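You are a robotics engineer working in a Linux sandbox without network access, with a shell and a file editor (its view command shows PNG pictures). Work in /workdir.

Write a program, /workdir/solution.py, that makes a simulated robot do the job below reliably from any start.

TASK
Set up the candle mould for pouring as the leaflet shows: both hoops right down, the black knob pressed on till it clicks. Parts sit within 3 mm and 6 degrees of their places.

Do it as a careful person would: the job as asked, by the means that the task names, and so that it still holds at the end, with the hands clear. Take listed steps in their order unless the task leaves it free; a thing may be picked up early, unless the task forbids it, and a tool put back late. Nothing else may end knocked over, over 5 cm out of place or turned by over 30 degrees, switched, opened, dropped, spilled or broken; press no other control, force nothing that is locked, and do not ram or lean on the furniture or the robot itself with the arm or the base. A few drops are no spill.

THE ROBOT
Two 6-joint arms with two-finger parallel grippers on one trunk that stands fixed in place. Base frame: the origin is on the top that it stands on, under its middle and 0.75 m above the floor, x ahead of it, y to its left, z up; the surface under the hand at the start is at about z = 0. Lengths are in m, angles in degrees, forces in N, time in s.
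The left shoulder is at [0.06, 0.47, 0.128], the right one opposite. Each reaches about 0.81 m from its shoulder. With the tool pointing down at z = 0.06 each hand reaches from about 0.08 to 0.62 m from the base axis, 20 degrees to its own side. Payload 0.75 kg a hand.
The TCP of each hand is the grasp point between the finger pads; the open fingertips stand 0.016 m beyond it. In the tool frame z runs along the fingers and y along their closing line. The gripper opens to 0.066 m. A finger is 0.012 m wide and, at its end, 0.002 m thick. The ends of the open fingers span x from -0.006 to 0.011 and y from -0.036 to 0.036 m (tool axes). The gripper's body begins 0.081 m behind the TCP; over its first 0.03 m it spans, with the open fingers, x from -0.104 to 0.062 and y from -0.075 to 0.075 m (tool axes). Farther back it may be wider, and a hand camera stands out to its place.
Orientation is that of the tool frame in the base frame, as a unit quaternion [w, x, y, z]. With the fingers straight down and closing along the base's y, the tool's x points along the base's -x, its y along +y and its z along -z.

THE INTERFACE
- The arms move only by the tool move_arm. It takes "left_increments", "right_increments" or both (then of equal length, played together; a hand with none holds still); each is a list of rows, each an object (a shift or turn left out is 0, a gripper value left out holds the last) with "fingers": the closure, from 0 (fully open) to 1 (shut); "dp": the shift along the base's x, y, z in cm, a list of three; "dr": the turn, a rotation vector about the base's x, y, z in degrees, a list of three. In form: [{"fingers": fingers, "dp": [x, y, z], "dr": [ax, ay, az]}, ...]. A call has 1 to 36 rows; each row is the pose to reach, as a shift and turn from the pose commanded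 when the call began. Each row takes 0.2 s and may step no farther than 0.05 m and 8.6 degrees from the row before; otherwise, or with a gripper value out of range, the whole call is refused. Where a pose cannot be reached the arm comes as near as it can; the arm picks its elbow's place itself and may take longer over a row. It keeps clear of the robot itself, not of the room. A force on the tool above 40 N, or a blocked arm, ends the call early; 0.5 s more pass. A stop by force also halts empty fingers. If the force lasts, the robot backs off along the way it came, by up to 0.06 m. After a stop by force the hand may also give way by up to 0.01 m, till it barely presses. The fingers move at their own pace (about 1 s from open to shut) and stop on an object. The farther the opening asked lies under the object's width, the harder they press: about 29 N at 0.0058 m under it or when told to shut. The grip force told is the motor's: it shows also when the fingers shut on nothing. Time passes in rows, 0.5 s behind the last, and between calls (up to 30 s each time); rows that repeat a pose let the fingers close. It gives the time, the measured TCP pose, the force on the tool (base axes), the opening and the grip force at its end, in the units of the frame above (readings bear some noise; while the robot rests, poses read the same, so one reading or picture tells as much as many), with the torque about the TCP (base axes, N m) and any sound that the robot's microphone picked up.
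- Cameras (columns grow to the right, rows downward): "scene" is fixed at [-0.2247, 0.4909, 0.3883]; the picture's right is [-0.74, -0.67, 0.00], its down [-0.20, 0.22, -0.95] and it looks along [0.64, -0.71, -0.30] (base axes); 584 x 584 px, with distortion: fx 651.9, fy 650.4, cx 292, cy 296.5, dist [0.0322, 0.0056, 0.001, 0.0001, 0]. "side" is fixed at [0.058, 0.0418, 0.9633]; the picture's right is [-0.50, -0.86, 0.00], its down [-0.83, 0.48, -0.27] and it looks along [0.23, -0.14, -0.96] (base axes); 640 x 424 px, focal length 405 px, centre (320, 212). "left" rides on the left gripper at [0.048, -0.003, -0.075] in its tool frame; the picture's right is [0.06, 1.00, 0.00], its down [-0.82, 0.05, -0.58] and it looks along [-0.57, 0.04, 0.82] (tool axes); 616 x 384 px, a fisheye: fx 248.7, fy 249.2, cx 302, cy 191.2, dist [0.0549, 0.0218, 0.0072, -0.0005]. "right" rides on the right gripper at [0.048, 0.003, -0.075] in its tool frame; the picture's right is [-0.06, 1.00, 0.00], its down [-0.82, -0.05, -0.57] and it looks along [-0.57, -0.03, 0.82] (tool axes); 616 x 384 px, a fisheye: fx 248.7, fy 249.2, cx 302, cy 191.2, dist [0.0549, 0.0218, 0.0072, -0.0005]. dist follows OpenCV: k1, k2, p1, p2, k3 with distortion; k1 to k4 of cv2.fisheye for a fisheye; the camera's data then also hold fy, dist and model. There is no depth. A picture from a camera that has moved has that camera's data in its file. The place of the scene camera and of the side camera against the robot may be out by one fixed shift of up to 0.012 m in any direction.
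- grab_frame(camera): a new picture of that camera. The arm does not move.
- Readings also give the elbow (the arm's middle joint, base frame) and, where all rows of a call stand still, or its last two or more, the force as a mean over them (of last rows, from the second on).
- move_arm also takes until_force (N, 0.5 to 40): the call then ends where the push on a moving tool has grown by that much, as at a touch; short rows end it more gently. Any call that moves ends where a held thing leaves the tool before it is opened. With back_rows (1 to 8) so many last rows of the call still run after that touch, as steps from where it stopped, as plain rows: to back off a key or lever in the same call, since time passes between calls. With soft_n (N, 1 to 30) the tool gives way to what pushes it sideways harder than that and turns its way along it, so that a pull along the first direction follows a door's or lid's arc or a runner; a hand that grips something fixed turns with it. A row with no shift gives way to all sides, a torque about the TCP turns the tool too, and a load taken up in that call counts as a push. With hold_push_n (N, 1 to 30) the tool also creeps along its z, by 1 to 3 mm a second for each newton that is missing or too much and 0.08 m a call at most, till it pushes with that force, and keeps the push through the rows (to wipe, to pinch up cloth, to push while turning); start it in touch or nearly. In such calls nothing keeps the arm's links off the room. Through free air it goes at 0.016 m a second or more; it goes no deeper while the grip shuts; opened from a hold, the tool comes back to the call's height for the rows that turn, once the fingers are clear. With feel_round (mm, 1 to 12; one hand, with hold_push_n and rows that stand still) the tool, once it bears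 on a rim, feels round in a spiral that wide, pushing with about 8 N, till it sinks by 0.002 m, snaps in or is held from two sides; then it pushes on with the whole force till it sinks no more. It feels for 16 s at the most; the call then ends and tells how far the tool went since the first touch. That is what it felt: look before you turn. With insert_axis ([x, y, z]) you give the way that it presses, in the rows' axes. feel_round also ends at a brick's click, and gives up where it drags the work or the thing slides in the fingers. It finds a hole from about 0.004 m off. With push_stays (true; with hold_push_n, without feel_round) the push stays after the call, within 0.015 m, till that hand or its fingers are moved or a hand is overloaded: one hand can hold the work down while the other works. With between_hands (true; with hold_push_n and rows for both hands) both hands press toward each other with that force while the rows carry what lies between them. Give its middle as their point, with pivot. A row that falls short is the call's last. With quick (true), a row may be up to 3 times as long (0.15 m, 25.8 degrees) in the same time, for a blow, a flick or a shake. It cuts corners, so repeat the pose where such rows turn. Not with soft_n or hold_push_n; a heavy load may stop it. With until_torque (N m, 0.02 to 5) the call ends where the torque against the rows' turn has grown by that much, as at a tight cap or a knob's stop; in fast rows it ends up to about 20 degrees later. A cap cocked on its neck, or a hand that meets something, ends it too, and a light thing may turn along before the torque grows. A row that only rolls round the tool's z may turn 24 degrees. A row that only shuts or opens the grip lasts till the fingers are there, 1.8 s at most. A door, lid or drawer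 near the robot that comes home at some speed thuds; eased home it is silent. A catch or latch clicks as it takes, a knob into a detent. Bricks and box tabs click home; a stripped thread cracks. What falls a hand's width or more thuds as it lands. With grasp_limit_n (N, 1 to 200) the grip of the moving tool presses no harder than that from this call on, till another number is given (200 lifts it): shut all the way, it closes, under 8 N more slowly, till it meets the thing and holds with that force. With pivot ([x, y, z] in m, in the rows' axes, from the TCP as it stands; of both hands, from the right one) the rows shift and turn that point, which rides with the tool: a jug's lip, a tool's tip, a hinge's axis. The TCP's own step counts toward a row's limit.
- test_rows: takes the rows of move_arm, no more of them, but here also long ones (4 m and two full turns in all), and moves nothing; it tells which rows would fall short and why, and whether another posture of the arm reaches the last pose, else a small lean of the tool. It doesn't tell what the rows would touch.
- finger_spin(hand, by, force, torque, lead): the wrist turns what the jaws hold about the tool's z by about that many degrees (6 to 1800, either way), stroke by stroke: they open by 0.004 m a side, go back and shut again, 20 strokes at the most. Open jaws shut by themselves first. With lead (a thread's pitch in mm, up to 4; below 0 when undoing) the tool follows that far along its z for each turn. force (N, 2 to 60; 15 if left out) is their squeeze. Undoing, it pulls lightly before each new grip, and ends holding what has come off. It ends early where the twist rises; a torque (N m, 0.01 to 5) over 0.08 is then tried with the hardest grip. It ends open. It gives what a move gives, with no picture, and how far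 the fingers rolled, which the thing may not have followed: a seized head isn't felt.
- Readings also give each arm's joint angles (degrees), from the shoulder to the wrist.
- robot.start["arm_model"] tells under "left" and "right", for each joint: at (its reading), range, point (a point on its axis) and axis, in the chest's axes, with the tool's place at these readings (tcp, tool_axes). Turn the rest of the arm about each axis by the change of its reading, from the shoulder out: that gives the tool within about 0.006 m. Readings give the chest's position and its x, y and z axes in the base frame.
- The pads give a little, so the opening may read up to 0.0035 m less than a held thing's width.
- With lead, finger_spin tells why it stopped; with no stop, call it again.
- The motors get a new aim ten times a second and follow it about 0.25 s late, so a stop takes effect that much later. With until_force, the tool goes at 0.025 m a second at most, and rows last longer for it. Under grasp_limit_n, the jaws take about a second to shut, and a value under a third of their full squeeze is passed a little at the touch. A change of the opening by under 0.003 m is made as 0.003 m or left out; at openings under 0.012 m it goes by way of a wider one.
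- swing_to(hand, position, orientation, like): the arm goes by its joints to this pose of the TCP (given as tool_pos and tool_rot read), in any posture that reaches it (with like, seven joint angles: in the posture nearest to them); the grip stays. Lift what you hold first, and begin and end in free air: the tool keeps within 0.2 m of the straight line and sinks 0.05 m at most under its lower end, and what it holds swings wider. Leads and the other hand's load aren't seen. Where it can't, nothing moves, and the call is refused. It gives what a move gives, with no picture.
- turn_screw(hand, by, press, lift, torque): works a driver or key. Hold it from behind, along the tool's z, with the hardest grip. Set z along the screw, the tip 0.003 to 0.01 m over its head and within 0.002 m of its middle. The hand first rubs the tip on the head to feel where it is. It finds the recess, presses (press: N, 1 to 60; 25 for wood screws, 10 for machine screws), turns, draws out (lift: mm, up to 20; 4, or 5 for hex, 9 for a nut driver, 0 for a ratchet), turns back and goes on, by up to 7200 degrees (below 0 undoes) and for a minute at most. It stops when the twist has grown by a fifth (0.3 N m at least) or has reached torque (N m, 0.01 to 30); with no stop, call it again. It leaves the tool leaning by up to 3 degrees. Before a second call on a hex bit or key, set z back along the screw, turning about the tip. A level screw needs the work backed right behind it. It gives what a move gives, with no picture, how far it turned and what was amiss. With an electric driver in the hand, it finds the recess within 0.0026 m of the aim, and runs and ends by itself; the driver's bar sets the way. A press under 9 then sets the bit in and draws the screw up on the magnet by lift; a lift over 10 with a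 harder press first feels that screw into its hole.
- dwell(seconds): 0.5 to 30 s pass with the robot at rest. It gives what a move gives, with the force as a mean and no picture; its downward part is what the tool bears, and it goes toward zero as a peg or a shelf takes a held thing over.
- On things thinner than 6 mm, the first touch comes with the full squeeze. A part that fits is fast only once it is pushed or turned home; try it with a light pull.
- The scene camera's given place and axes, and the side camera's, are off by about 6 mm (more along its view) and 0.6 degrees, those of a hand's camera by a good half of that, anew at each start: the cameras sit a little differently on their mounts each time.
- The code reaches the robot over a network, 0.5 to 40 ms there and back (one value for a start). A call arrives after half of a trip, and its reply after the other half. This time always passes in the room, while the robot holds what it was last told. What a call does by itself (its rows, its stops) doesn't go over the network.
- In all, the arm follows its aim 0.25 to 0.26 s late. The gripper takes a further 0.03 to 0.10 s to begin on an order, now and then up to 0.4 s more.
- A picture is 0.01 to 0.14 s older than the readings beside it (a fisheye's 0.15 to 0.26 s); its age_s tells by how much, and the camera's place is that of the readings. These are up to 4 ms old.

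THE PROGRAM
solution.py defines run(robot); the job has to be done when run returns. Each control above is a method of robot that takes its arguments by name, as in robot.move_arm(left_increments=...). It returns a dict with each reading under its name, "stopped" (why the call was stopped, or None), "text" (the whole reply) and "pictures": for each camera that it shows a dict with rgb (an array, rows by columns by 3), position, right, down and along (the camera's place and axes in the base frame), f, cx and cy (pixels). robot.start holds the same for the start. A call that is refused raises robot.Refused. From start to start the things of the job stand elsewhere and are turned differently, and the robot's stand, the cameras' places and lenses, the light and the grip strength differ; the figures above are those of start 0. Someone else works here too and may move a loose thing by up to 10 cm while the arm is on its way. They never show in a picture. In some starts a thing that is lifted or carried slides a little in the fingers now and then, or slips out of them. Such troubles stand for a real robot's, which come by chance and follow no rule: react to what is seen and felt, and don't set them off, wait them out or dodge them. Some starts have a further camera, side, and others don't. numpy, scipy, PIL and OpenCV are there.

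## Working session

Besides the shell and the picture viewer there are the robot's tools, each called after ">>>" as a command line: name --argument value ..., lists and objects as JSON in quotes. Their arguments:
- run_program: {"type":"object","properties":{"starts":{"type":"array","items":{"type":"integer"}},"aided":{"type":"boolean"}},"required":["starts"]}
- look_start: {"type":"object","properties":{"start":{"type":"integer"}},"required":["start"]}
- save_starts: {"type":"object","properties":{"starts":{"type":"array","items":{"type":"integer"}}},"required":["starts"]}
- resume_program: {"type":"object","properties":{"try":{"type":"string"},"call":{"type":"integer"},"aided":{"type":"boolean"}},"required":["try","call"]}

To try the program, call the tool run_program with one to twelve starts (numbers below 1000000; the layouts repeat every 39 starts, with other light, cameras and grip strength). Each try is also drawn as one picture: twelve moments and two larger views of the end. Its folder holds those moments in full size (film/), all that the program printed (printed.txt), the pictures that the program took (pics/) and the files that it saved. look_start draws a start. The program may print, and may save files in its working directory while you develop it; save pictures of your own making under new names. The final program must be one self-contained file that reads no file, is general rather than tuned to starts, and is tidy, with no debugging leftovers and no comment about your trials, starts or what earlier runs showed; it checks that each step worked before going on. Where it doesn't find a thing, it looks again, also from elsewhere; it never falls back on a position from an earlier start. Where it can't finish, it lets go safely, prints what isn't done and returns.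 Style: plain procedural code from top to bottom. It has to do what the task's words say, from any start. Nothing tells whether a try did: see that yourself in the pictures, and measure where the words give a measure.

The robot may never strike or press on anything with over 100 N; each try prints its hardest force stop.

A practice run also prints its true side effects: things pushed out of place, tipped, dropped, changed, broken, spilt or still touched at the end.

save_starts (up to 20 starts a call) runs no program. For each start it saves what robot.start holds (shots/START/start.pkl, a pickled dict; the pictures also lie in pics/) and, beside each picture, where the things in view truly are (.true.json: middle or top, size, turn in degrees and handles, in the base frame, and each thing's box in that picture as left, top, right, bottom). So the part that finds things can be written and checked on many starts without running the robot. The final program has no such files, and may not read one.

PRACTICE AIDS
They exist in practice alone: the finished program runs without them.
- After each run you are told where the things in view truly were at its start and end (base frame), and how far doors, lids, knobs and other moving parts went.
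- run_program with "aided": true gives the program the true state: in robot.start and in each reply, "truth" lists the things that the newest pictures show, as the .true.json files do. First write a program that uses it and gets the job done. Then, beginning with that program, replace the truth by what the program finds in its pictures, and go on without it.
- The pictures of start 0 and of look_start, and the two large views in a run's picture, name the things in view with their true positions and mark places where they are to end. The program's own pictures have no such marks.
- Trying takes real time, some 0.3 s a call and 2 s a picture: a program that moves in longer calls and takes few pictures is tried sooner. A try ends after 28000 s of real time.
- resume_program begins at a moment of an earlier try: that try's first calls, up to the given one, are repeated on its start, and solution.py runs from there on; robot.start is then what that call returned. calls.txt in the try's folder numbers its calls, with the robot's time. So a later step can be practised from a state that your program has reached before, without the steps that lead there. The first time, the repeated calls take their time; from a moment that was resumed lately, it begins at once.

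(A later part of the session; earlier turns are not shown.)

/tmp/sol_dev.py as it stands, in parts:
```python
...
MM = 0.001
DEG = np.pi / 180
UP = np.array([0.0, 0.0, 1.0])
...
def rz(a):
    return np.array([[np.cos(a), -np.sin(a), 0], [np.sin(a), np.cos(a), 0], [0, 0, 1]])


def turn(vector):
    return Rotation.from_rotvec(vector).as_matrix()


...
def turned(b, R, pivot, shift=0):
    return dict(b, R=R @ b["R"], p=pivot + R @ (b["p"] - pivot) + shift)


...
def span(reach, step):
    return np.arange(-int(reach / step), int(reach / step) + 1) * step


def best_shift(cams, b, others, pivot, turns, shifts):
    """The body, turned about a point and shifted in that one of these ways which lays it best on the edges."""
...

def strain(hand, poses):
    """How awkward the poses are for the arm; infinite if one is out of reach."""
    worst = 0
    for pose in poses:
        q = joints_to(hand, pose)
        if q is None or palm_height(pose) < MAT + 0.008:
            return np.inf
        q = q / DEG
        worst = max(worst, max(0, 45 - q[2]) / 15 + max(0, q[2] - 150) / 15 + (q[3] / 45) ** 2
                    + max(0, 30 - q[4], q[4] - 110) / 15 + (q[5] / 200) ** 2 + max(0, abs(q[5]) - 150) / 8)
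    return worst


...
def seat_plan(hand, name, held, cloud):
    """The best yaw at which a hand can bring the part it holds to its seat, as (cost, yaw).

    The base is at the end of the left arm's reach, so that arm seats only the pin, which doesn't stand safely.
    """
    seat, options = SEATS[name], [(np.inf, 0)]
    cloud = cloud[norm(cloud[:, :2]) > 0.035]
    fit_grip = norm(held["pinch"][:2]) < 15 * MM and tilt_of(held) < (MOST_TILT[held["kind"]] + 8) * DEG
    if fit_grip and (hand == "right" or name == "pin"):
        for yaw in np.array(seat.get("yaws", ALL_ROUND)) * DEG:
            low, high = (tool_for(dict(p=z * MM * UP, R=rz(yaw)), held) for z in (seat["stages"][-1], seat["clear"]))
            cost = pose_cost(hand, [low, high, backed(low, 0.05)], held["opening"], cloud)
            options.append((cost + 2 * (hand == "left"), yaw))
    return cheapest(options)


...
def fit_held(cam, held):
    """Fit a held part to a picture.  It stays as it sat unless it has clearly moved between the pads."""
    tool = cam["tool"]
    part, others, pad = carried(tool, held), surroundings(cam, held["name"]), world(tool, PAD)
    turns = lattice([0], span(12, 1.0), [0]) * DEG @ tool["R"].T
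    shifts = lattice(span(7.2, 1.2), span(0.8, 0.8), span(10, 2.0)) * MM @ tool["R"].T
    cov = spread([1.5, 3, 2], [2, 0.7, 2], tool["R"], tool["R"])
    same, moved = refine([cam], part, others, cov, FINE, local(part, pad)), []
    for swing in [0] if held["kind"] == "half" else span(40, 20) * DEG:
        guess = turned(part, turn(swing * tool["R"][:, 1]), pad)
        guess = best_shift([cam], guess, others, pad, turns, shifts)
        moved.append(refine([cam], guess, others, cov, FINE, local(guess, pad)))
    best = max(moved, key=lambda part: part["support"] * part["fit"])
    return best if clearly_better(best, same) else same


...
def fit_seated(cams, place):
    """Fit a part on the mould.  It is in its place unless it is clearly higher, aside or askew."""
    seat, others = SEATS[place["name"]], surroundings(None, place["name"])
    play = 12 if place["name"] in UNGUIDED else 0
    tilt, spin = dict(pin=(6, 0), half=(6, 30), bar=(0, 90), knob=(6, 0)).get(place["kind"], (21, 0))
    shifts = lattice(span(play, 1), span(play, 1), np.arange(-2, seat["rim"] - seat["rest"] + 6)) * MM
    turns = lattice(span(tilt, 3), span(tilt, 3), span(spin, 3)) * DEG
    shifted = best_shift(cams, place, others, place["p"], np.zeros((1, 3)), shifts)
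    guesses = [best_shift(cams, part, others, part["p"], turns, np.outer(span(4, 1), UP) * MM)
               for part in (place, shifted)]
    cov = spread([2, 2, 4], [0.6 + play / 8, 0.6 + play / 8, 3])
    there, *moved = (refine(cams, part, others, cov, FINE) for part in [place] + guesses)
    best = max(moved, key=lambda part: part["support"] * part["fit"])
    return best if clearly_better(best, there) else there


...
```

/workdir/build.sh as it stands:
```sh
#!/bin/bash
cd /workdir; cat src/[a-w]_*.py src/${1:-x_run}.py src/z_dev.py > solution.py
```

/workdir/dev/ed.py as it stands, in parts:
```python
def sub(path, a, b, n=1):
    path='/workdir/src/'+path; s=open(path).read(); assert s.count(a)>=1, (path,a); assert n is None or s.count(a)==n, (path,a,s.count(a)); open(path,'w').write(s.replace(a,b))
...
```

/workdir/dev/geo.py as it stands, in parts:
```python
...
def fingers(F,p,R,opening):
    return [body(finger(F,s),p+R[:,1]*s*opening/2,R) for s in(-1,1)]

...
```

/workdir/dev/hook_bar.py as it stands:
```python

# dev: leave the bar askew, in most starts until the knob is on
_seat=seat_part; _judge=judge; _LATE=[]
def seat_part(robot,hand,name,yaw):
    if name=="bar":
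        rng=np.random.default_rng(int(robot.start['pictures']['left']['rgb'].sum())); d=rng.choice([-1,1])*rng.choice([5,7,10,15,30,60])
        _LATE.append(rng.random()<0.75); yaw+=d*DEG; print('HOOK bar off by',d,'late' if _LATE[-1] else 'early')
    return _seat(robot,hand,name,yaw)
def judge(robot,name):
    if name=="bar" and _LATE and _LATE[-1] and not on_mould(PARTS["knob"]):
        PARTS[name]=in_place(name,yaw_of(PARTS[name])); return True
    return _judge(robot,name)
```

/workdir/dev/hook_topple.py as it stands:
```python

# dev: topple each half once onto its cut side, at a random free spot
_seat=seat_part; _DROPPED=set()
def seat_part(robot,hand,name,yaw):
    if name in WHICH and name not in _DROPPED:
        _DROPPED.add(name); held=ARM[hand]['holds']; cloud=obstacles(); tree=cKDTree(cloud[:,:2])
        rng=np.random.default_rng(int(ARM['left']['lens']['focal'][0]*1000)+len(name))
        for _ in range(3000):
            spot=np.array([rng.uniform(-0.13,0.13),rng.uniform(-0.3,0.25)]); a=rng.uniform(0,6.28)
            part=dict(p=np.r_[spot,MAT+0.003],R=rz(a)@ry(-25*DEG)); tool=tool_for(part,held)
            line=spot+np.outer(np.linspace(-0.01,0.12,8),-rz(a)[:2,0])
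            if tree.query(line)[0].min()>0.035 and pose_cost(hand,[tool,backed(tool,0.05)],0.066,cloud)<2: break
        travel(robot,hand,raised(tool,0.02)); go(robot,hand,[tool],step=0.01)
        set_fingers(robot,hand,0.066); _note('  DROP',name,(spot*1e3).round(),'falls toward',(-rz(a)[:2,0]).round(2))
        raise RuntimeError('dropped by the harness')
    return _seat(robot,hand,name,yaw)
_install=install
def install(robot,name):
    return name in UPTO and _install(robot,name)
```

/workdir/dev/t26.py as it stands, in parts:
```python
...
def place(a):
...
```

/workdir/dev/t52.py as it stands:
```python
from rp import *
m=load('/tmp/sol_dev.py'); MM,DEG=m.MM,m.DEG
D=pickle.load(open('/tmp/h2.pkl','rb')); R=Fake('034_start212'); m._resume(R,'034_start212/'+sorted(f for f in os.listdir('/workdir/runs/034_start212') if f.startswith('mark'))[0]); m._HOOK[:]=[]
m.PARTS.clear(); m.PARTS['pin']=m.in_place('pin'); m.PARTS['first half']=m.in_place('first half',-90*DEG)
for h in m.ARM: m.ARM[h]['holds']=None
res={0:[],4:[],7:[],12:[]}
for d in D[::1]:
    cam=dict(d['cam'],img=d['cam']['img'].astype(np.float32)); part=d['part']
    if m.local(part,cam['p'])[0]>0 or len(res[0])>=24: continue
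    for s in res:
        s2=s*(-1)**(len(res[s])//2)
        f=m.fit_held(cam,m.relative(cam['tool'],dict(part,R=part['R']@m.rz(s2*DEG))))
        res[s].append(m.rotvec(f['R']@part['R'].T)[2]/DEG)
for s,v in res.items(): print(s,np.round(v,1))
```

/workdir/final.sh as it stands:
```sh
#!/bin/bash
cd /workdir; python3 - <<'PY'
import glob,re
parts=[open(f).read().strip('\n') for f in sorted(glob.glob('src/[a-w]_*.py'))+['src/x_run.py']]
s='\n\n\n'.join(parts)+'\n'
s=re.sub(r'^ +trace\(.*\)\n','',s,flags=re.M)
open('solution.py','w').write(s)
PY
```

```bash
cd /workdir/dev; python3 - <<'E'
from ed import *
sub('f_do.py','''    for swing in [0] if held["kind"] == "half" else span(40, 20) * DEG:
        guess = turned(part, turn(swing * tool["R"][:, 1]), pad)
        guess = best_shift([cam], guess, others, pad, turns, shifts)
''','''    swings = np.outer(span(40, 20), tool["R"][:, 1])
    if held["kind"] == "half":
        swings = np.outer(span(9, 9) if shows_yaw(held) else [0], part["R"][:, 2])
    for swing in turn(swings * DEG):
        guess = best_shift([cam], turned(part, swing, pad), others, pad, turns, shifts)
''')
sub('e_plan.py','''def strain(hand, poses):''','''def shows_yaw(held):
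    """Whether a held half has its open side toward the camera.  Only then is it seen to turn in the fingers."""
    return held["R"][0, 0] < 0


def strain(hand, poses):''')
sub('e_plan.py','''doesn't stand safely.
    """''','''doesn't stand safely.
    The second half turns the first into line with itself, so its yaw has to be sure.
    """''')
sub('e_plan.py','''    if fit_grip and (hand == "right" or name == "pin"):''','''    if fit_grip and (hand == "right" or name == "pin") and (name != "second half" or shows_yaw(held)):''')
sub('f_do.py','''    tilt, spin = dict(pin=(6, 0), half=(6, 30), bar=(0, 90), knob=(6, 0)).get(place["kind"], (21, 0))
''','''    tilt, spin = dict(pin=(6, 0), half=(6, 30), bar=(0, 15), knob=(6, 0)).get(place["kind"], (21, 0))
''')
sub('f_do.py','''    shifted = best_shift(cams, place, others, place["p"], np.zeros((1, 3)), shifts)
    guesses = [best_shift(cams, part, others, part["p"], turns, np.outer(span(4, 1), UP) * MM)
               for part in (place, shifted)]
''','''    guesses = [dict(place, R=rz(yaw * DEG) @ place["R"]) for yaw in range(0, 180 if place["kind"] == "bar" else 1, 30)]
    guesses += [best_shift(cams, part, others, part["p"], np.zeros((1, 3)), shifts) for part in guesses]
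    guesses = [best_shift(cams, part, others, part["p"], turns, np.outer(span(4, 1), UP) * MM) for part in guesses]
''')
E
cd ..; ./build.sh; cp solution.py /tmp/sol_dev.py; cd dev; (python3 t52.py > /tmp/a.txt 2>&1 & ONLY=bar timeout 550 python3 t43.py '034_*' '025_start15*' > /tmp/b.txt 2>&1; wait); cat /tmp/a.txt; cut -c1-100 /tmp/b.txt
```

```text
0 [ 0.1  0.   0.   0.  -0.   0.   0.   0.2 -0.   0.1  0.3  0.1 -0.  -0.  -0.  -0.1  0.  -0.   0.   0.   0.  -0.   0.1 -0. ]
4 [ 0.4  0.4 -0.4 -0.3  0.3  0.4 -0.3 -0.6  0.2  1.3  0.1 -0.8  0.2  0.5 -0.3 -0.6  0.1  0.2 -0.1 -1.7  0.2  0.8 -0.1 -0.2]
7 [ 0.5  0.6 -0.6 -0.6  0.5  0.7 -0.4 -1.2  0.4  2.8 -0.2 -0.7  0.4  2.1 -0.5  0.3  0.2 -0.1 -0.2  0.1  0.3  1.1 -0.2  0.1]
12 [ -0.    2.6   0.4  -3.8   0.2   0.3  -0.2 -10.5  -0.1  10.5   0.1  -0.3   0.    2.9  -0.2  -2.7  -0.1   4.8  -5.1 -11.4  -0.2   8.4  -0.1  -4.3]
034_start212 bar False 0.67/132 [-0.41  0.63  0.2 ] [ 0.38 -0.17 15.01] | old 0.67  (0.6 0.4 0.2) (-
034_start212 bar True 0.63/128 [ 0.47 -0.31  0.  ] [ 0.11  0.19 -0.05] | old 0.63  (-0.3 -0.5 0.0) (
034_start213 bar False 0.60/121 [-0.76  0.93 -0.61] [ 0.09  0.23 30.26] | old 0.61  (0.9 0.8 -0.6) (
034_start213 bar True 0.54/94 [ 0.05 -0.6  -0.46] [-0.76 -0.74 -0.3 ] | old 0.54  (-0.6 -0.1 -0.5) (
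034_start214 bar False 0.60/123 [ 0.59 -1.58 -0.87] [ 0.22  1.03 14.84] | old 0.57  (1.3 0.6 -0.6) (
034_start214 bar True 0.66/132 [-0.69  0.54  0.04] [-0.44 -0.35 -0.05] | old 0.66  (-0.5 -0.7 0.0) (
034_start215 bar False 0.65/142 [ 0.54 -0.61 -0.19] [ 0.32  0.19 59.84] | old 0.19  (0.2 0.4 0.5) (-
034_start215 bar False 0.62/134 [ 0.43 -0.01  0.16] [ 0.36  0.12 59.96] | old 0.20  (-0.2 -0.3 1.3) 
034_start215 bar False 0.64/136 [ 0.8  -0.71 -0.28] [ 0.17  0.07 59.8 ] | old 0.18  (0.1 0.1 0.8) (-
034_start216 bar False 0.59/156 [-1.1   0.11 -0.61] [  0.44   1.19 149.73] | old 0.58  (-0.1 -1.1 -0
034_start216 bar True 0.65/163 [ 1.03 -0.55 -0.23] [-0.22  0.14  0.09] | old 0.65  (0.5 1.0 -0.2) (-
034_start216 bar True 0.65/112 [ 0.75 -0.49 -0.83] [-0.77  0.15 -0.06] | old 0.65  (0.5 0.8 -0.8) (-
034_start217 bar False 0.58/123 [ 0.68 -0.28  0.06] [ 0.2  -0.17 60.37] | old 0.20  (-3.7 -0.0 35.4)
034_start217 bar False 0.62/134 [ 0.58  0.05 -0.18] [ 0.57  0.12 60.21] | old 0.19  (-4.3 -3.6 37.3)
034_start217 bar False 0.62/132 [ 0.6  -0.45 -0.22] [ 1.    0.13 60.4 ] | old 0.18  (-3.6 -3.1 36.1)
034_start218 bar False 0.69/205 [-1.09  0.57 -0.25] [ 0.09 -0.22 30.35] | old 0.69  (0.6 1.1 -0.3) (
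034_start218 bar True 0.69/189 [ 0.32 -0.04  0.08] [ 0.58 -0.06 -0.2 ] | old 0.69  (-0.0 -0.3 0.1) (
034_start218 bar True 0.66/123 [-0.55  0.78 -0.29] [ 0.83 -0.89 -0.34] | old 0.66  (0.8 0.5 -0.3) (-
034_start219 bar False 0.57/145 [ 1.65 -0.42 -0.14] [ -0.88  -0.84 -10.19] | old 0.57  (-0.4 -1.7 -0
034_start219 bar True 0.59/159 [-0.91  0.57  0.29] [ 0.59  0.16 -0.19] | old 0.59  (0.6 0.9 0.3) (0.
034_start219 bar True 0.59/108 [-0.13  0.39  0.36] [ 1.41 -0.27 -0.29] | old 0.59  (0.4 0.1 0.4) (-0
025_start150 bar True 0.57/151 [ 0.65 -0.3  -0.51] [ 0.91 -0.59 -0.01] | old 0.57  (-0.3 -0.7 -0.5) 
025_start152 bar True 0.67/180 [-0.09 -0.14  0.25] [-0.53  0.23 -0.23] | old 0.67  (0.1 -0.1 0.3) (-
025_start153 bar True 0.70/183 [-0.06  0.22 -0.2 ] [ 0.6  -0.14 -0.38] | old 0.70  (0.2 0.1 -0.2) (-
025_start154 bar False 0.63/170 [-0.34 -0.09  0.29] [ 0.72 -0.05  5.33] | old 0.63  (-0.1 0.3 0.3) (
025_start154 bar True 0.71/188 [-0.36 -0.49 -0.4 ] [ 0.44 -0.13  0.11] | old 0.71  (-0.5 0.4 -0.4) (
025_start155 bar True 0.61/161 [-0.04  0.05 -0.55] [-0.16  0.19 -0.21] | old 0.61  (-0.0 -0.0 -0.6) 
```

```bash
cd /workdir/dev; python3 - <<'E'
from ed import *
sub('f_do.py','''    guesses = [dict(place, R=rz(yaw * DEG) @ place["R"]) for yaw in range(0, 180 if place["kind"] == "bar" else 1, 30)]
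''','''    yaws = range(-60, 91, 30) if place["kind"] == "bar" else [0]
    guesses = [dict(place, R=rz(yaw * DEG) @ place["R"]) for yaw in yaws]
''')
E
cd ..; ./build.sh; cp solution.py /tmp/sol_dev.py; cat dev/plan39.py | head -50; cd dev; timeout 560 python3 plan39.py 2>&1 | cut -c1-170 | tail -42
```

```text
from rp import *
import json,time
from multiprocessing import Pool
S=load(); S._HOOK[:]=[]
from t10 import truth,NAME
def setup(n):
    st=pickle.load(open(f'/workdir/shots/{n}/start.pkl','rb'))
    class R: start=st
    S.wake(R); T=truth(n); b=[np.array(t['centre']) for t in T if t['name']=='mould base'][0]*[1,1,0]
    for h in S.HANDS: S.ARM[h]['errors'][6:9]=S.SHOULDER[h]-b
    hs=[t for t in T if t['name']=='mould half']
    for name,kind in S.KINDS.items():
        t=hs.pop() if kind=='half' and hs else next((t for t in T if t['name']==NAME[kind] and kind!='half'),None)
        if t is None: print(n,'no',name); continue
        if kind=='pin' and t['p'][2]<0.07:
            ax=np.array({14:(-.995,.02,-.1),22:(.92,.02,.39),32:(.04,-.995,-.1)}[n]); R=S.rz(np.arctan2(ax[1],ax[0]))@S.ry(np.arccos(ax[2]))
            S.PARTS[name]=dict(S.body(S.SHAPES[kind],t['p']-R[:,2]*.078,R),kind=kind,name=name); continue
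        S.PARTS[name]=dict(S.standing(kind,t['p'][:2],np.radians(t['yaw'])),name=name)
    for h in S.HANDS: move(h,S.robot_pose(h,*S.PARK[h]))
def move(h,pose): S.ARM[h]['q']=S.joints_to(h,pose)
S.go=lambda robot,h,poses,**k: move(h,poses[-1])
def trav(h,goal,op):
    o='left' if h=='right' else 'right'; home=S.robot_pose(o,*S.PARK[o])
    if S.norm(S.tool_of(o)['p']-home['p'])>.03: S.route(o,home,.066); move(o,home)
    r=S.route(h,goal,op); move(h,goal); return max(p['p'][2] for p in r)
def one(n):
    setup(n); out=f'{n:2}'; t0=time.time()
    for name,kind in S.KINDS.items():
        out+=' |'
        if name in S.PARTS:
          try:
            for k in range(4):
                cost,h,held=S.take_plan(name,S.PARTS[name],S.obstacles(name),S.HANDS,2)
                if h is None: out+=' NONE'; break
                tilt=np.degrees(np.arccos(-held['R'][2,2])); out+=f' {h[0].upper()}'+(f'{tilt:.0f}' if tilt>1 else '')+(f'({cost:.1f})' if cost%3>.7 or cost>6 else '')+('w' if held['width']<.004 else '')+('n' if held['opening']-held['width']<.0085 else '')
                hv=S.hover(S.PARTS[name],held)
                if not S.in_sight(h,hv,S.PARTS[name]['p']): out+='v'; trav(h,S.viewpoint(h,S.PARTS[name]['p'],.05,.2),.066)
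                trav(h,hv,held['opening']); move(h,S.raised(S.tool_for(S.PARTS.pop(name),held),.02)); S.ARM[h]['holds']=held=dict(held,name=name)
                c,yaw=S.seat_plan(h,name,held,S.obstacles(name))
                if c<=S.DETOUR[kind]:
                    trav(h,S.over_base(h,S.SEATS[name]['clear'],yaw,(55 if kind=="half" else 0,0)),held['width']); S.ARM[h]['holds']=None
                    se=S.SEATS[name]; S.PARTS[name]=dict(S.body(S.SHAPES[kind],S.UP*se['rest']*1e-3,S.rz(yaw)),kind=kind,name=name)
                    move(h,S.tool_for(dict(p=S.UP*se['stages'][-1]*1e-3,R=S.rz(yaw)),held)); S.withdraw(None,h); trav("right",S.viewpoint("right",S.PARTS[name]["p"],.09,.16 if se["rest"]<100 else .21,-35*S.DEG),.066); trav("right",S.viewpoint("right",S.PARTS[name]["p"],.09,.16 if se["rest"]<100 else .21,35*S.DEG),.066); break
                pl=S.rest_plan(h,held,name); trav(h,S.raised(S.tool_for(S.landing(pl,held),held),.02),held['width']); S.ARM[h]['holds']=None; S.PARTS[name]=dict(pl,name=name); move(h,S.hover(pl,held))
          except Exception as e:
            import traceback; out+=' ERR '+str(e)[:40]+str([(f.name,f.lineno) for f in traceback.extract_tb(e.__traceback__)]); S.ARM[h]['holds']=None; move(h,S.robot_pose(h,*S.PARK[h]))
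        else: out+=' -'
        se=S.SEATS[name]; S.PARTS[name]=dict(S.body(S.SHAPES[kind],S.UP*se['rest']*1e-3,S.rz(np.radians(se.get('yaws',[0])[0]))),kind=kind,name=name)
    return out+' %.0fs'%(time.time()-t0)
if __name__=='__main__':
 0 | R10 | L R | R | R | R | R | R(2.2) | L R 7s
 1 | R20(0.7) | R | L R | R | R | R | R | R20(0.7) 5s
 2 | R | R | R | R | R | R | R | L R 5s
 3 | R | R(1.7) | R(2.3) | R | R | R10 | R | R20 7s
 4 | R | L R | R | R | R | R | R | L R 13s
 5 | R20(0.7) | L R | L R | R | R | R | R | L R 6s
 6 | R30(1.5) | R | L R | R | R | R | R | L R 5s
 7 | R40(2.4) | R | R | R | R | R | R | L R 9s
 8 | R40(2.5) | L R | R | R | R | R20(0.8) | R | L R 8s
 9 | R20(0.7) | L R | R | R | R | R | R(1.9) | L R 6s
10 | R30(1.1) | R | L R | R | R | R | R | L R 5s
11 | R20(0.7) | L R | R | R | R | R | R | L R 6s
12 | R20(0.7) | R | L R | R | R | R | R | L R 5s
13 | R30(1.5) | R(0.7) | R | R | R | R | R | L R 5s
14 | R80(17.3)v | R | L R | R | R | R | R | L R 6s
15 | R10 | L R | R | R | R | R | R | L R 7s
16 | R | L R | R | R | R | R | R(1.6) | L R 9s
17 | R20(0.7) | L R | R | R | R | R | R | L10 R 7s
18 | R20(0.7) | L R | R | R | R | R20(1.1) | R | L R 10s
19 | R20(0.7) | R | L R | R | R | R20(1.0) | R | L R 7s
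20 | R | R | L R | R | R | R | R | L R 5s
21 | R30(1.1) | L R | R | R | R | R | R | L R 6s
22 | R80(9.6)v | R(1.0) | R | R | R | R | R | L R 8s
23 | R | L R | R R | R | R | R30(1.9) | R | L R 6s
24 | R30(1.6) | L R | R | R | R | R30(1.8) | R | L R 7s
25 | R10 | R | R | R | R | R | R(0.9) | L R 6s
26 | R30(1.1) | R | R | R | R | R | R | L R 6s
27 | R10 | L R | R R | R | R | R10 | R | L R 8s
28 | R20(0.7) | R(1.4) | L R | R | R | R | R | L R 5s
29 | R20(0.7) | L R | R | R | R | R30(1.1) | R | L R 6s
30 | R20(0.7) | L R | L R | R | R | R | R | L R 5s
31 | R10 | R | R | R | R | R | R | L R 4s
32 | R70(8.1)v | L R | R | R | R | R | R | L R 7s
33 | R10 | R(1.1) | R | R | R | R | R | L R 6s
34 | R10 | L R | R | R | R | R40(1.9) | R | L R 6s
35 | R20(0.8) | R | L R | R | R | R | R | L R 5s
37 | R10 | L R | L R | R | R | R10 | R(2.3) | L R 5s
38 | R40(2.4) | R(1.5) | L R | R | R | R | R | L R 5s
```

```bash
cd /workdir; sed -i 's/\[5,7,10,15,30,60\]/[4,8,45,60,85]/' dev/hook_bar.py; ./build.sh; cat dev/hook_bar.py >> solution.py; python3 -c "import ast;ast.parse(open('/workdir/solution.py').read())"
```

```text
(no output)
```

>>> run_program --starts '[257,222,244,220,221,223]'

```text
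start 257: the program ran to its end; ended at 656 s after 273 calls; force stops 0; side effects: none; picture: runs/037_start257/film.png
truly, at the start (base frame, m): wick pin middle [0.471, -0.171, 0.087], turned -125.0 degrees; mould half middle [0.294, -0.006, 0.059], turned -122.0 degrees; mould half middle [0.25, 0.165, 0.059], turned -12.0 degrees; large hoop middle [0.289, -0.256, 0.017], turned -173.0 degrees; small hoop middle [0.315, -0.335, 0.017], turned -90.0 degrees; pouring collar middle [0.514, 0.047, 0.023], turned -93.0 degrees; centring bar middle [0.394, -0.41, 0.016], turned -48.0 degrees; wick knob middle [0.4, 0.167, 0.02], turned 47.0 degrees; tea towel middle [0.421, 0.5, 0.003], its own corners [[0.536, 0.667, 0.001], [0.531, 0.665, 0.003], [0.532, 0.659, 0.004], [0.532, 0.654, 0.006]], 26% lying open; mould base middle [0.365, -0.115, 0.022], turned -90.0 degrees; mould kit board middle [0.385, -0.115, 0.011], turned -90.0 degrees
truly, at the end (base frame, m): wick pin middle [0.365, -0.115, 0.093], turned -65.0 degrees; mould half middle [0.365, -0.103, 0.075], turned 90.0 degrees; mould half middle [0.365, -0.126, 0.075], turned -90.0 degrees; large hoop middle [0.365, -0.115, 0.043], turned 170.0 degrees; small hoop middle [0.365, -0.115, 0.095], turned -74.0 degrees; pouring collar middle [0.365, -0.114, 0.127], turned -76.0 degrees; centring bar middle [0.365, -0.115, 0.148], turned 91.0 degrees; wick knob middle [0.365, -0.115, 0.168], turned 25.0 degrees; tea towel middle [0.421, 0.5, 0.003], its own corners [[0.536, 0.667, 0.001], [0.531, 0.665, 0.003], [0.532, 0.659, 0.004], [0.532, 0.654, 0.006]], 26% lying open
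[200] HOOK bar off by -4 early
[273] The mould is set up.

start 222: the program ran to its end; ended at 643 s after 277 calls; force stops 0; side effects: none; picture: runs/037_start222/film.png
truly, at the start (base frame, m): wick pin middle [0.522, -0.185, 0.087], turned -170.0 degrees; mould half middle [0.272, -0.021, 0.059], turned -126.0 degrees; mould half middle [0.307, 0.054, 0.059], turned -76.0 degrees; large hoop middle [0.257, -0.201, 0.017], turned -30.0 degrees; small hoop middle [0.238, -0.366, 0.017], turned -143.0 degrees; pouring collar middle [0.485, -0.062, 0.023], turned -151.0 degrees; centring bar middle [0.363, -0.423, 0.016], turned 119.0 degrees; wick knob middle [0.479, 0.134, 0.02], turned -63.0 degrees; tea towel middle [0.422, 0.5, 0.003], its own corners [[0.536, 0.667, 0.001], [0.531, 0.665, 0.003], [0.532, 0.658, 0.004], [0.532, 0.654, 0.006]], 26% lying open
truly, at the end (base frame, m): wick pin middle [0.365, -0.115, 0.093], turned -154.0 degrees; mould half middle [0.366, -0.126, 0.075], turned -89.0 degrees; mould half middle [0.366, -0.103, 0.075], turned 90.0 degrees; large hoop middle [0.365, -0.115, 0.043], turned 45.0 degrees; small hoop middle [0.365, -0.115, 0.095], turned -131.0 degrees; pouring collar middle [0.365, -0.116, 0.127], turned -136.0 degrees; centring bar middle [0.365, -0.116, 0.148], turned -90.0 degrees; wick knob middle [0.365, -0.115, 0.168], turned -94.0 degrees; tea towel middle [0.422, 0.5, 0.003], its own corners [[0.536, 0.667, 0.001], [0.531, 0.665, 0.003], [0.532, 0.658, 0.004], [0.532, 0.654, 0.006]], 26% lying open
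[141] small hoop: it isn't where it was
[200] HOOK bar off by 8 late
[277] The mould is set up.

start 244: the program ran to its end; ended at 734 s after 310 calls; force stops 0; side effects: none; picture: runs/037_start244/film.png
truly, at the start (base frame, m): wick pin middle [0.36, 0.107, 0.087], turned 40.0 degrees; mould half middle [0.267, 0.096, 0.059], turned 179.0 degrees; mould half middle [0.26, -0.17, 0.059], turned -138.0 degrees; large hoop middle [0.247, -0.251, 0.017], turned -62.0 degrees; small hoop middle [0.319, -0.396, 0.017], turned -42.0 degrees; pouring collar middle [0.504, -0.294, 0.023], turned -173.0 degrees; centring bar middle [0.487, -0.407, 0.016], turned -19.0 degrees; wick knob middle [0.429, 0.167, 0.02], turned 12.0 degrees; tea towel middle [0.421, 0.5, 0.003], its own corners [[0.536, 0.667, 0.001], [0.531, 0.665, 0.003], [0.532, 0.659, 0.004], [0.532, 0.654, 0.006]], 26% lying open; thumb nut middle [0.515, -0.4, 0.667], turned -90.0 degrees; mould base middle [0.365, -0.115, 0.022], turned -90.0 degrees
truly, at the end (base frame, m): wick pin middle [0.365, -0.115, 0.093], turned 25.0 degrees; mould half middle [0.365, -0.103, 0.075], turned 90.0 degrees; mould half middle [0.365, -0.126, 0.075], turned -90.0 degrees; large hoop middle [0.365, -0.114, 0.043], turned -61.0 degrees; small hoop middle [0.365, -0.115, 0.095], turned 3.0 degrees; pouring collar middle [0.365, -0.115, 0.127], turned -124.0 degrees; centring bar middle [0.365, -0.115, 0.148], turned 90.0 degrees; wick knob middle [0.365, -0.115, 0.168], turned -15.0 degrees; tea towel middle [0.421, 0.5, 0.003], its own corners [[0.536, 0.667, 0.001], [0.531, 0.665, 0.003], [0.532, 0.659, 0.004], [0.532, 0.654, 0.006]], 26% lying open
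[57] first half: the right arm was stopped: stopped in row 6 (right hand): the held thing left the tool; 
[176] small hoop: it isn't where it was
[239] HOOK bar off by -8 early
[310] The mould is set up.

start 220: the program ran to its end; ended at 533 s after 229 calls; force stops 0; side effects: none; picture: runs/037_start220/film.png
truly, at the start (base frame, m): wick pin middle [0.343, -0.005, 0.087], turned -47.0 degrees; mould half middle [0.201, -0.11, 0.059], turned 64.0 degrees; mould half middle [0.204, -0.019, 0.059], turned -133.0 degrees; large hoop middle [0.203, -0.233, 0.017], turned -98.0 degrees; small hoop middle [0.221, -0.333, 0.017], turned -164.0 degrees; pouring collar middle [0.446, -0.138, 0.023], turned -112.0 degrees; centring bar middle [0.328, -0.349, 0.02], turned -149.0 degrees; wick knob middle [0.351, 0.176, 0.02], turned 123.0 degrees; tea towel middle [0.372, 0.5, 0.003], its own corners [[0.486, 0.667, 0.001], [0.481, 0.665, 0.003], [0.482, 0.658, 0.004], [0.482, 0.654, 0.006]], 26% lying open; mould base middle [0.315, -0.115, 0.022], turned -90.0 degrees; mould kit board middle [0.335, -0.115, 0.011], turned -90.0 degrees; mould leaflet middle [0.62, -0.115, 0.133], turned -90.0 degrees
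truly, at the end (base frame, m): wick pin middle [0.315, -0.115, 0.093], turned -46.0 degrees; mould half middle [0.315, -0.103, 0.075], turned 90.0 degrees; mould half middle [0.315, -0.126, 0.075], turned -90.0 degrees; large hoop middle [0.315, -0.115, 0.043], turned -105.0 degrees; small hoop middle [0.315, -0.115, 0.095], turned -149.0 degrees; pouring collar middle [0.315, -0.115, 0.127], turned -107.0 degrees; centring bar middle [0.315, -0.115, 0.148], turned -90.0 degrees; wick knob middle [0.315, -0.115, 0.168], turned 91.0 degrees; tea towel middle [0.372, 0.5, 0.003], its own corners [[0.486, 0.667, 0.001], [0.481, 0.665, 0.003], [0.482, 0.658, 0.004], [0.482, 0.654, 0.006]], 26% lying open
[162] HOOK bar off by -60 late
[229] The mould is set up.

start 221: the program ran to its end; ended at 621 s after 269 calls; force stops 0; side effects: none; picture: runs/037_start221/film.png
truly, at the start (base frame, m): wick pin middle [0.516, 0.001, 0.087], turned -110.0 degrees; mould half middle [0.276, -0.022, 0.059], turned 122.0 degrees; mould half middle [0.271, 0.037, 0.059], turned -154.0 degrees; large hoop middle [0.225, -0.25, 0.017], turned 162.0 degrees; small hoop middle [0.235, -0.34, 0.017], turned 88.0 degrees; pouring collar middle [0.463, -0.26, 0.023], turned 66.0 degrees; centring bar middle [0.458, -0.358, 0.016], turned -40.0 degrees; wick knob middle [0.444, 0.189, 0.02], turned 149.0 degrees; mould base middle [0.365, -0.115, 0.022], turned -90.0 degrees; mould kit board middle [0.385, -0.115, 0.011], turned -90.0 degrees; mould leaflet middle [0.668, -0.148, 0.133], turned -90.0 degrees
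truly, at the end (base frame, m): wick pin middle [0.365, -0.115, 0.093], turned -102.0 degrees; mould half middle [0.365, -0.127, 0.075], turned -88.0 degrees; mould half middle [0.365, -0.103, 0.075], turned 90.0 degrees; large hoop middle [0.365, -0.115, 0.043], turned 143.0 degrees; small hoop middle [0.365, -0.115, 0.095], turned 91.0 degrees; pouring collar middle [0.364, -0.115, 0.127], turned 86.0 degrees; centring bar middle [0.365, -0.115, 0.148], turned 89.0 degrees; wick knob middle [0.365, -0.115, 0.168], turned 120.0 degrees; tea towel middle [0.422, 0.5, 0.003], its own corners [[0.536, 0.667, 0.001], [0.531, 0.665, 0.003], [0.532, 0.658, 0.004], [0.532, 0.654, 0.006]], 26% lying open
[183] bar: it isn't where it was
[197] HOOK bar off by -85 early
[269] The mould is set up.

start 223: the program ran to its end; ended at 681 s after 296 calls; force stops 0; side effects: none; picture: runs/037_start223/film.png
truly, at the start (base frame, m): wick pin middle [0.528, -0.137, 0.087], turned 26.0 degrees; mould half middle [0.319, 0.175, 0.059], turned 136.0 degrees; mould half middle [0.215, 0.063, 0.059], turned -27.0 degrees; large hoop middle [0.248, -0.279, 0.017], turned 86.0 degrees; small hoop middle [0.273, -0.416, 0.017], turned -179.0 degrees; pouring collar middle [0.41, -0.229, 0.023], turned -54.0 degrees; centring bar middle [0.466, -0.415, 0.016], turned -150.0 degrees; wick knob middle [0.387, 0.11, 0.02], turned 32.0 degrees; tea towel middle [0.421, 0.5, 0.003], its own corners [[0.536, 0.667, 0.001], [0.531, 0.665, 0.003], [0.532, 0.659, 0.004], [0.532, 0.654, 0.006]], 26% lying open; mould base middle [0.365, -0.115, 0.022], turned -90.0 degrees; ball finial middle [0.46, -0.16, 0.672], turned -90.0 degrees; mould kit board middle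 [0.385, -0.115, 0.011], turned -90.0 degrees
truly, at the end (base frame, m): wick pin middle [0.365, -0.115, 0.093], turned 40.0 degrees; mould half middle [0.366, -0.126, 0.075], turned -89.0 degrees; mould half middle [0.365, -0.103, 0.075], turned 91.0 degrees; large hoop middle [0.365, -0.115, 0.043], turned 78.0 degrees; small hoop middle [0.365, -0.115, 0.095], turned -150.0 degrees; pouring collar middle [0.365, -0.114, 0.127], turned -55.0 degrees; centring bar middle [0.365, -0.115, 0.148], turned -90.0 degrees; wick knob middle [0.365, -0.115, 0.168], turned -13.0 degrees; tea towel middle [0.421, 0.5, 0.003], its own corners [[0.536, 0.667, 0.001], [0.531, 0.665, 0.003], [0.532, 0.659, 0.004], [0.532, 0.654, 0.006]], 26% lying open
[185] HOOK bar off by 60 late
[186] bar: the right arm was stopped: stopped in row 11 (right hand): the held thing left the tool; 
[202] HOOK bar off by 60 late
[203] bar: the right arm was stopped: stopped in row 10 (right hand): the held thing left the tool; 
[212] bar: it isn't where it was
[225] HOOK bar off by 60 late
[296] The mould is set up.
```

```bash
cd /workdir; cp src/*.py src_032/; ./final.sh; cp solution.py src_032/final_037.py; cat dev/hook_drop3.py; ./build.sh; cat dev/hook_drop3.py >> solution.py; echo 'WHICH=("first half","second half"); UPTO=("pin","first half","second half"); SHARE=(0.15,1.0)' >> solution.py; python3 -c "import ast;ast.parse(open('/workdir/solution.py').read())"
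```

```text
# dev: drop parts once, somewhere on the way (to the mould or to a resting place)
_drive=drive; _travel=travel; _DROPPED=set(); _ARMED=[]
def travel(robot,hand,goal,opening=None):
    retire(robot,"left" if hand=="right" else "right")
    h=ARM[hand]['holds']
    if h and h['name'] in WHICH and h['name'] not in _DROPPED: _ARMED.append(h['name'])
    _travel(robot,hand,goal,opening)
def drive(robot,hand,path,fingers=None,free=True):
    if _ARMED and ARM[hand]['holds']:
        name=_ARMED.pop(); _DROPPED.add(name)
        rng=np.random.default_rng(int(ARM['left']['lens']['focal'][0]*1000)+len(name))
        k=max(1,int(len(path)*rng.uniform(*SHARE)))
        _drive(robot,hand,path[:k],fingers,free)
        _note('  DROP',name,held_part(hand)['p'].round(3),k,len(path))
        _drive(robot,hand,(path[k:]+[path[-1]]*3)[:3],0.0,False)
        raise RuntimeError('dropped by the harness')
    return _drive(robot,hand,path,fingers,free)
_install=install
def install(robot,name):
    return name in UPTO and _install(robot,name)
```

```bash
cd /workdir; sed -i "s/int(ARM\['left'\]\['lens'\]\['focal'\]\[0\]\*1000)/int(robot.start['pictures']['left']['rgb'].sum())/" dev/hook_drop3.py dev/hook_topple.py; ./build.sh; cat dev/hook_drop3.py >> solution.py; echo 'WHICH=("first half","second half"); UPTO=("pin","first half","second half"); SHARE=(0.15,1.0)' >> solution.py; grep -c "rgb'\].sum" solution.py; python3 -c "import ast;ast.parse(open('/workdir/solution.py').read())"
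```

```text
1
```

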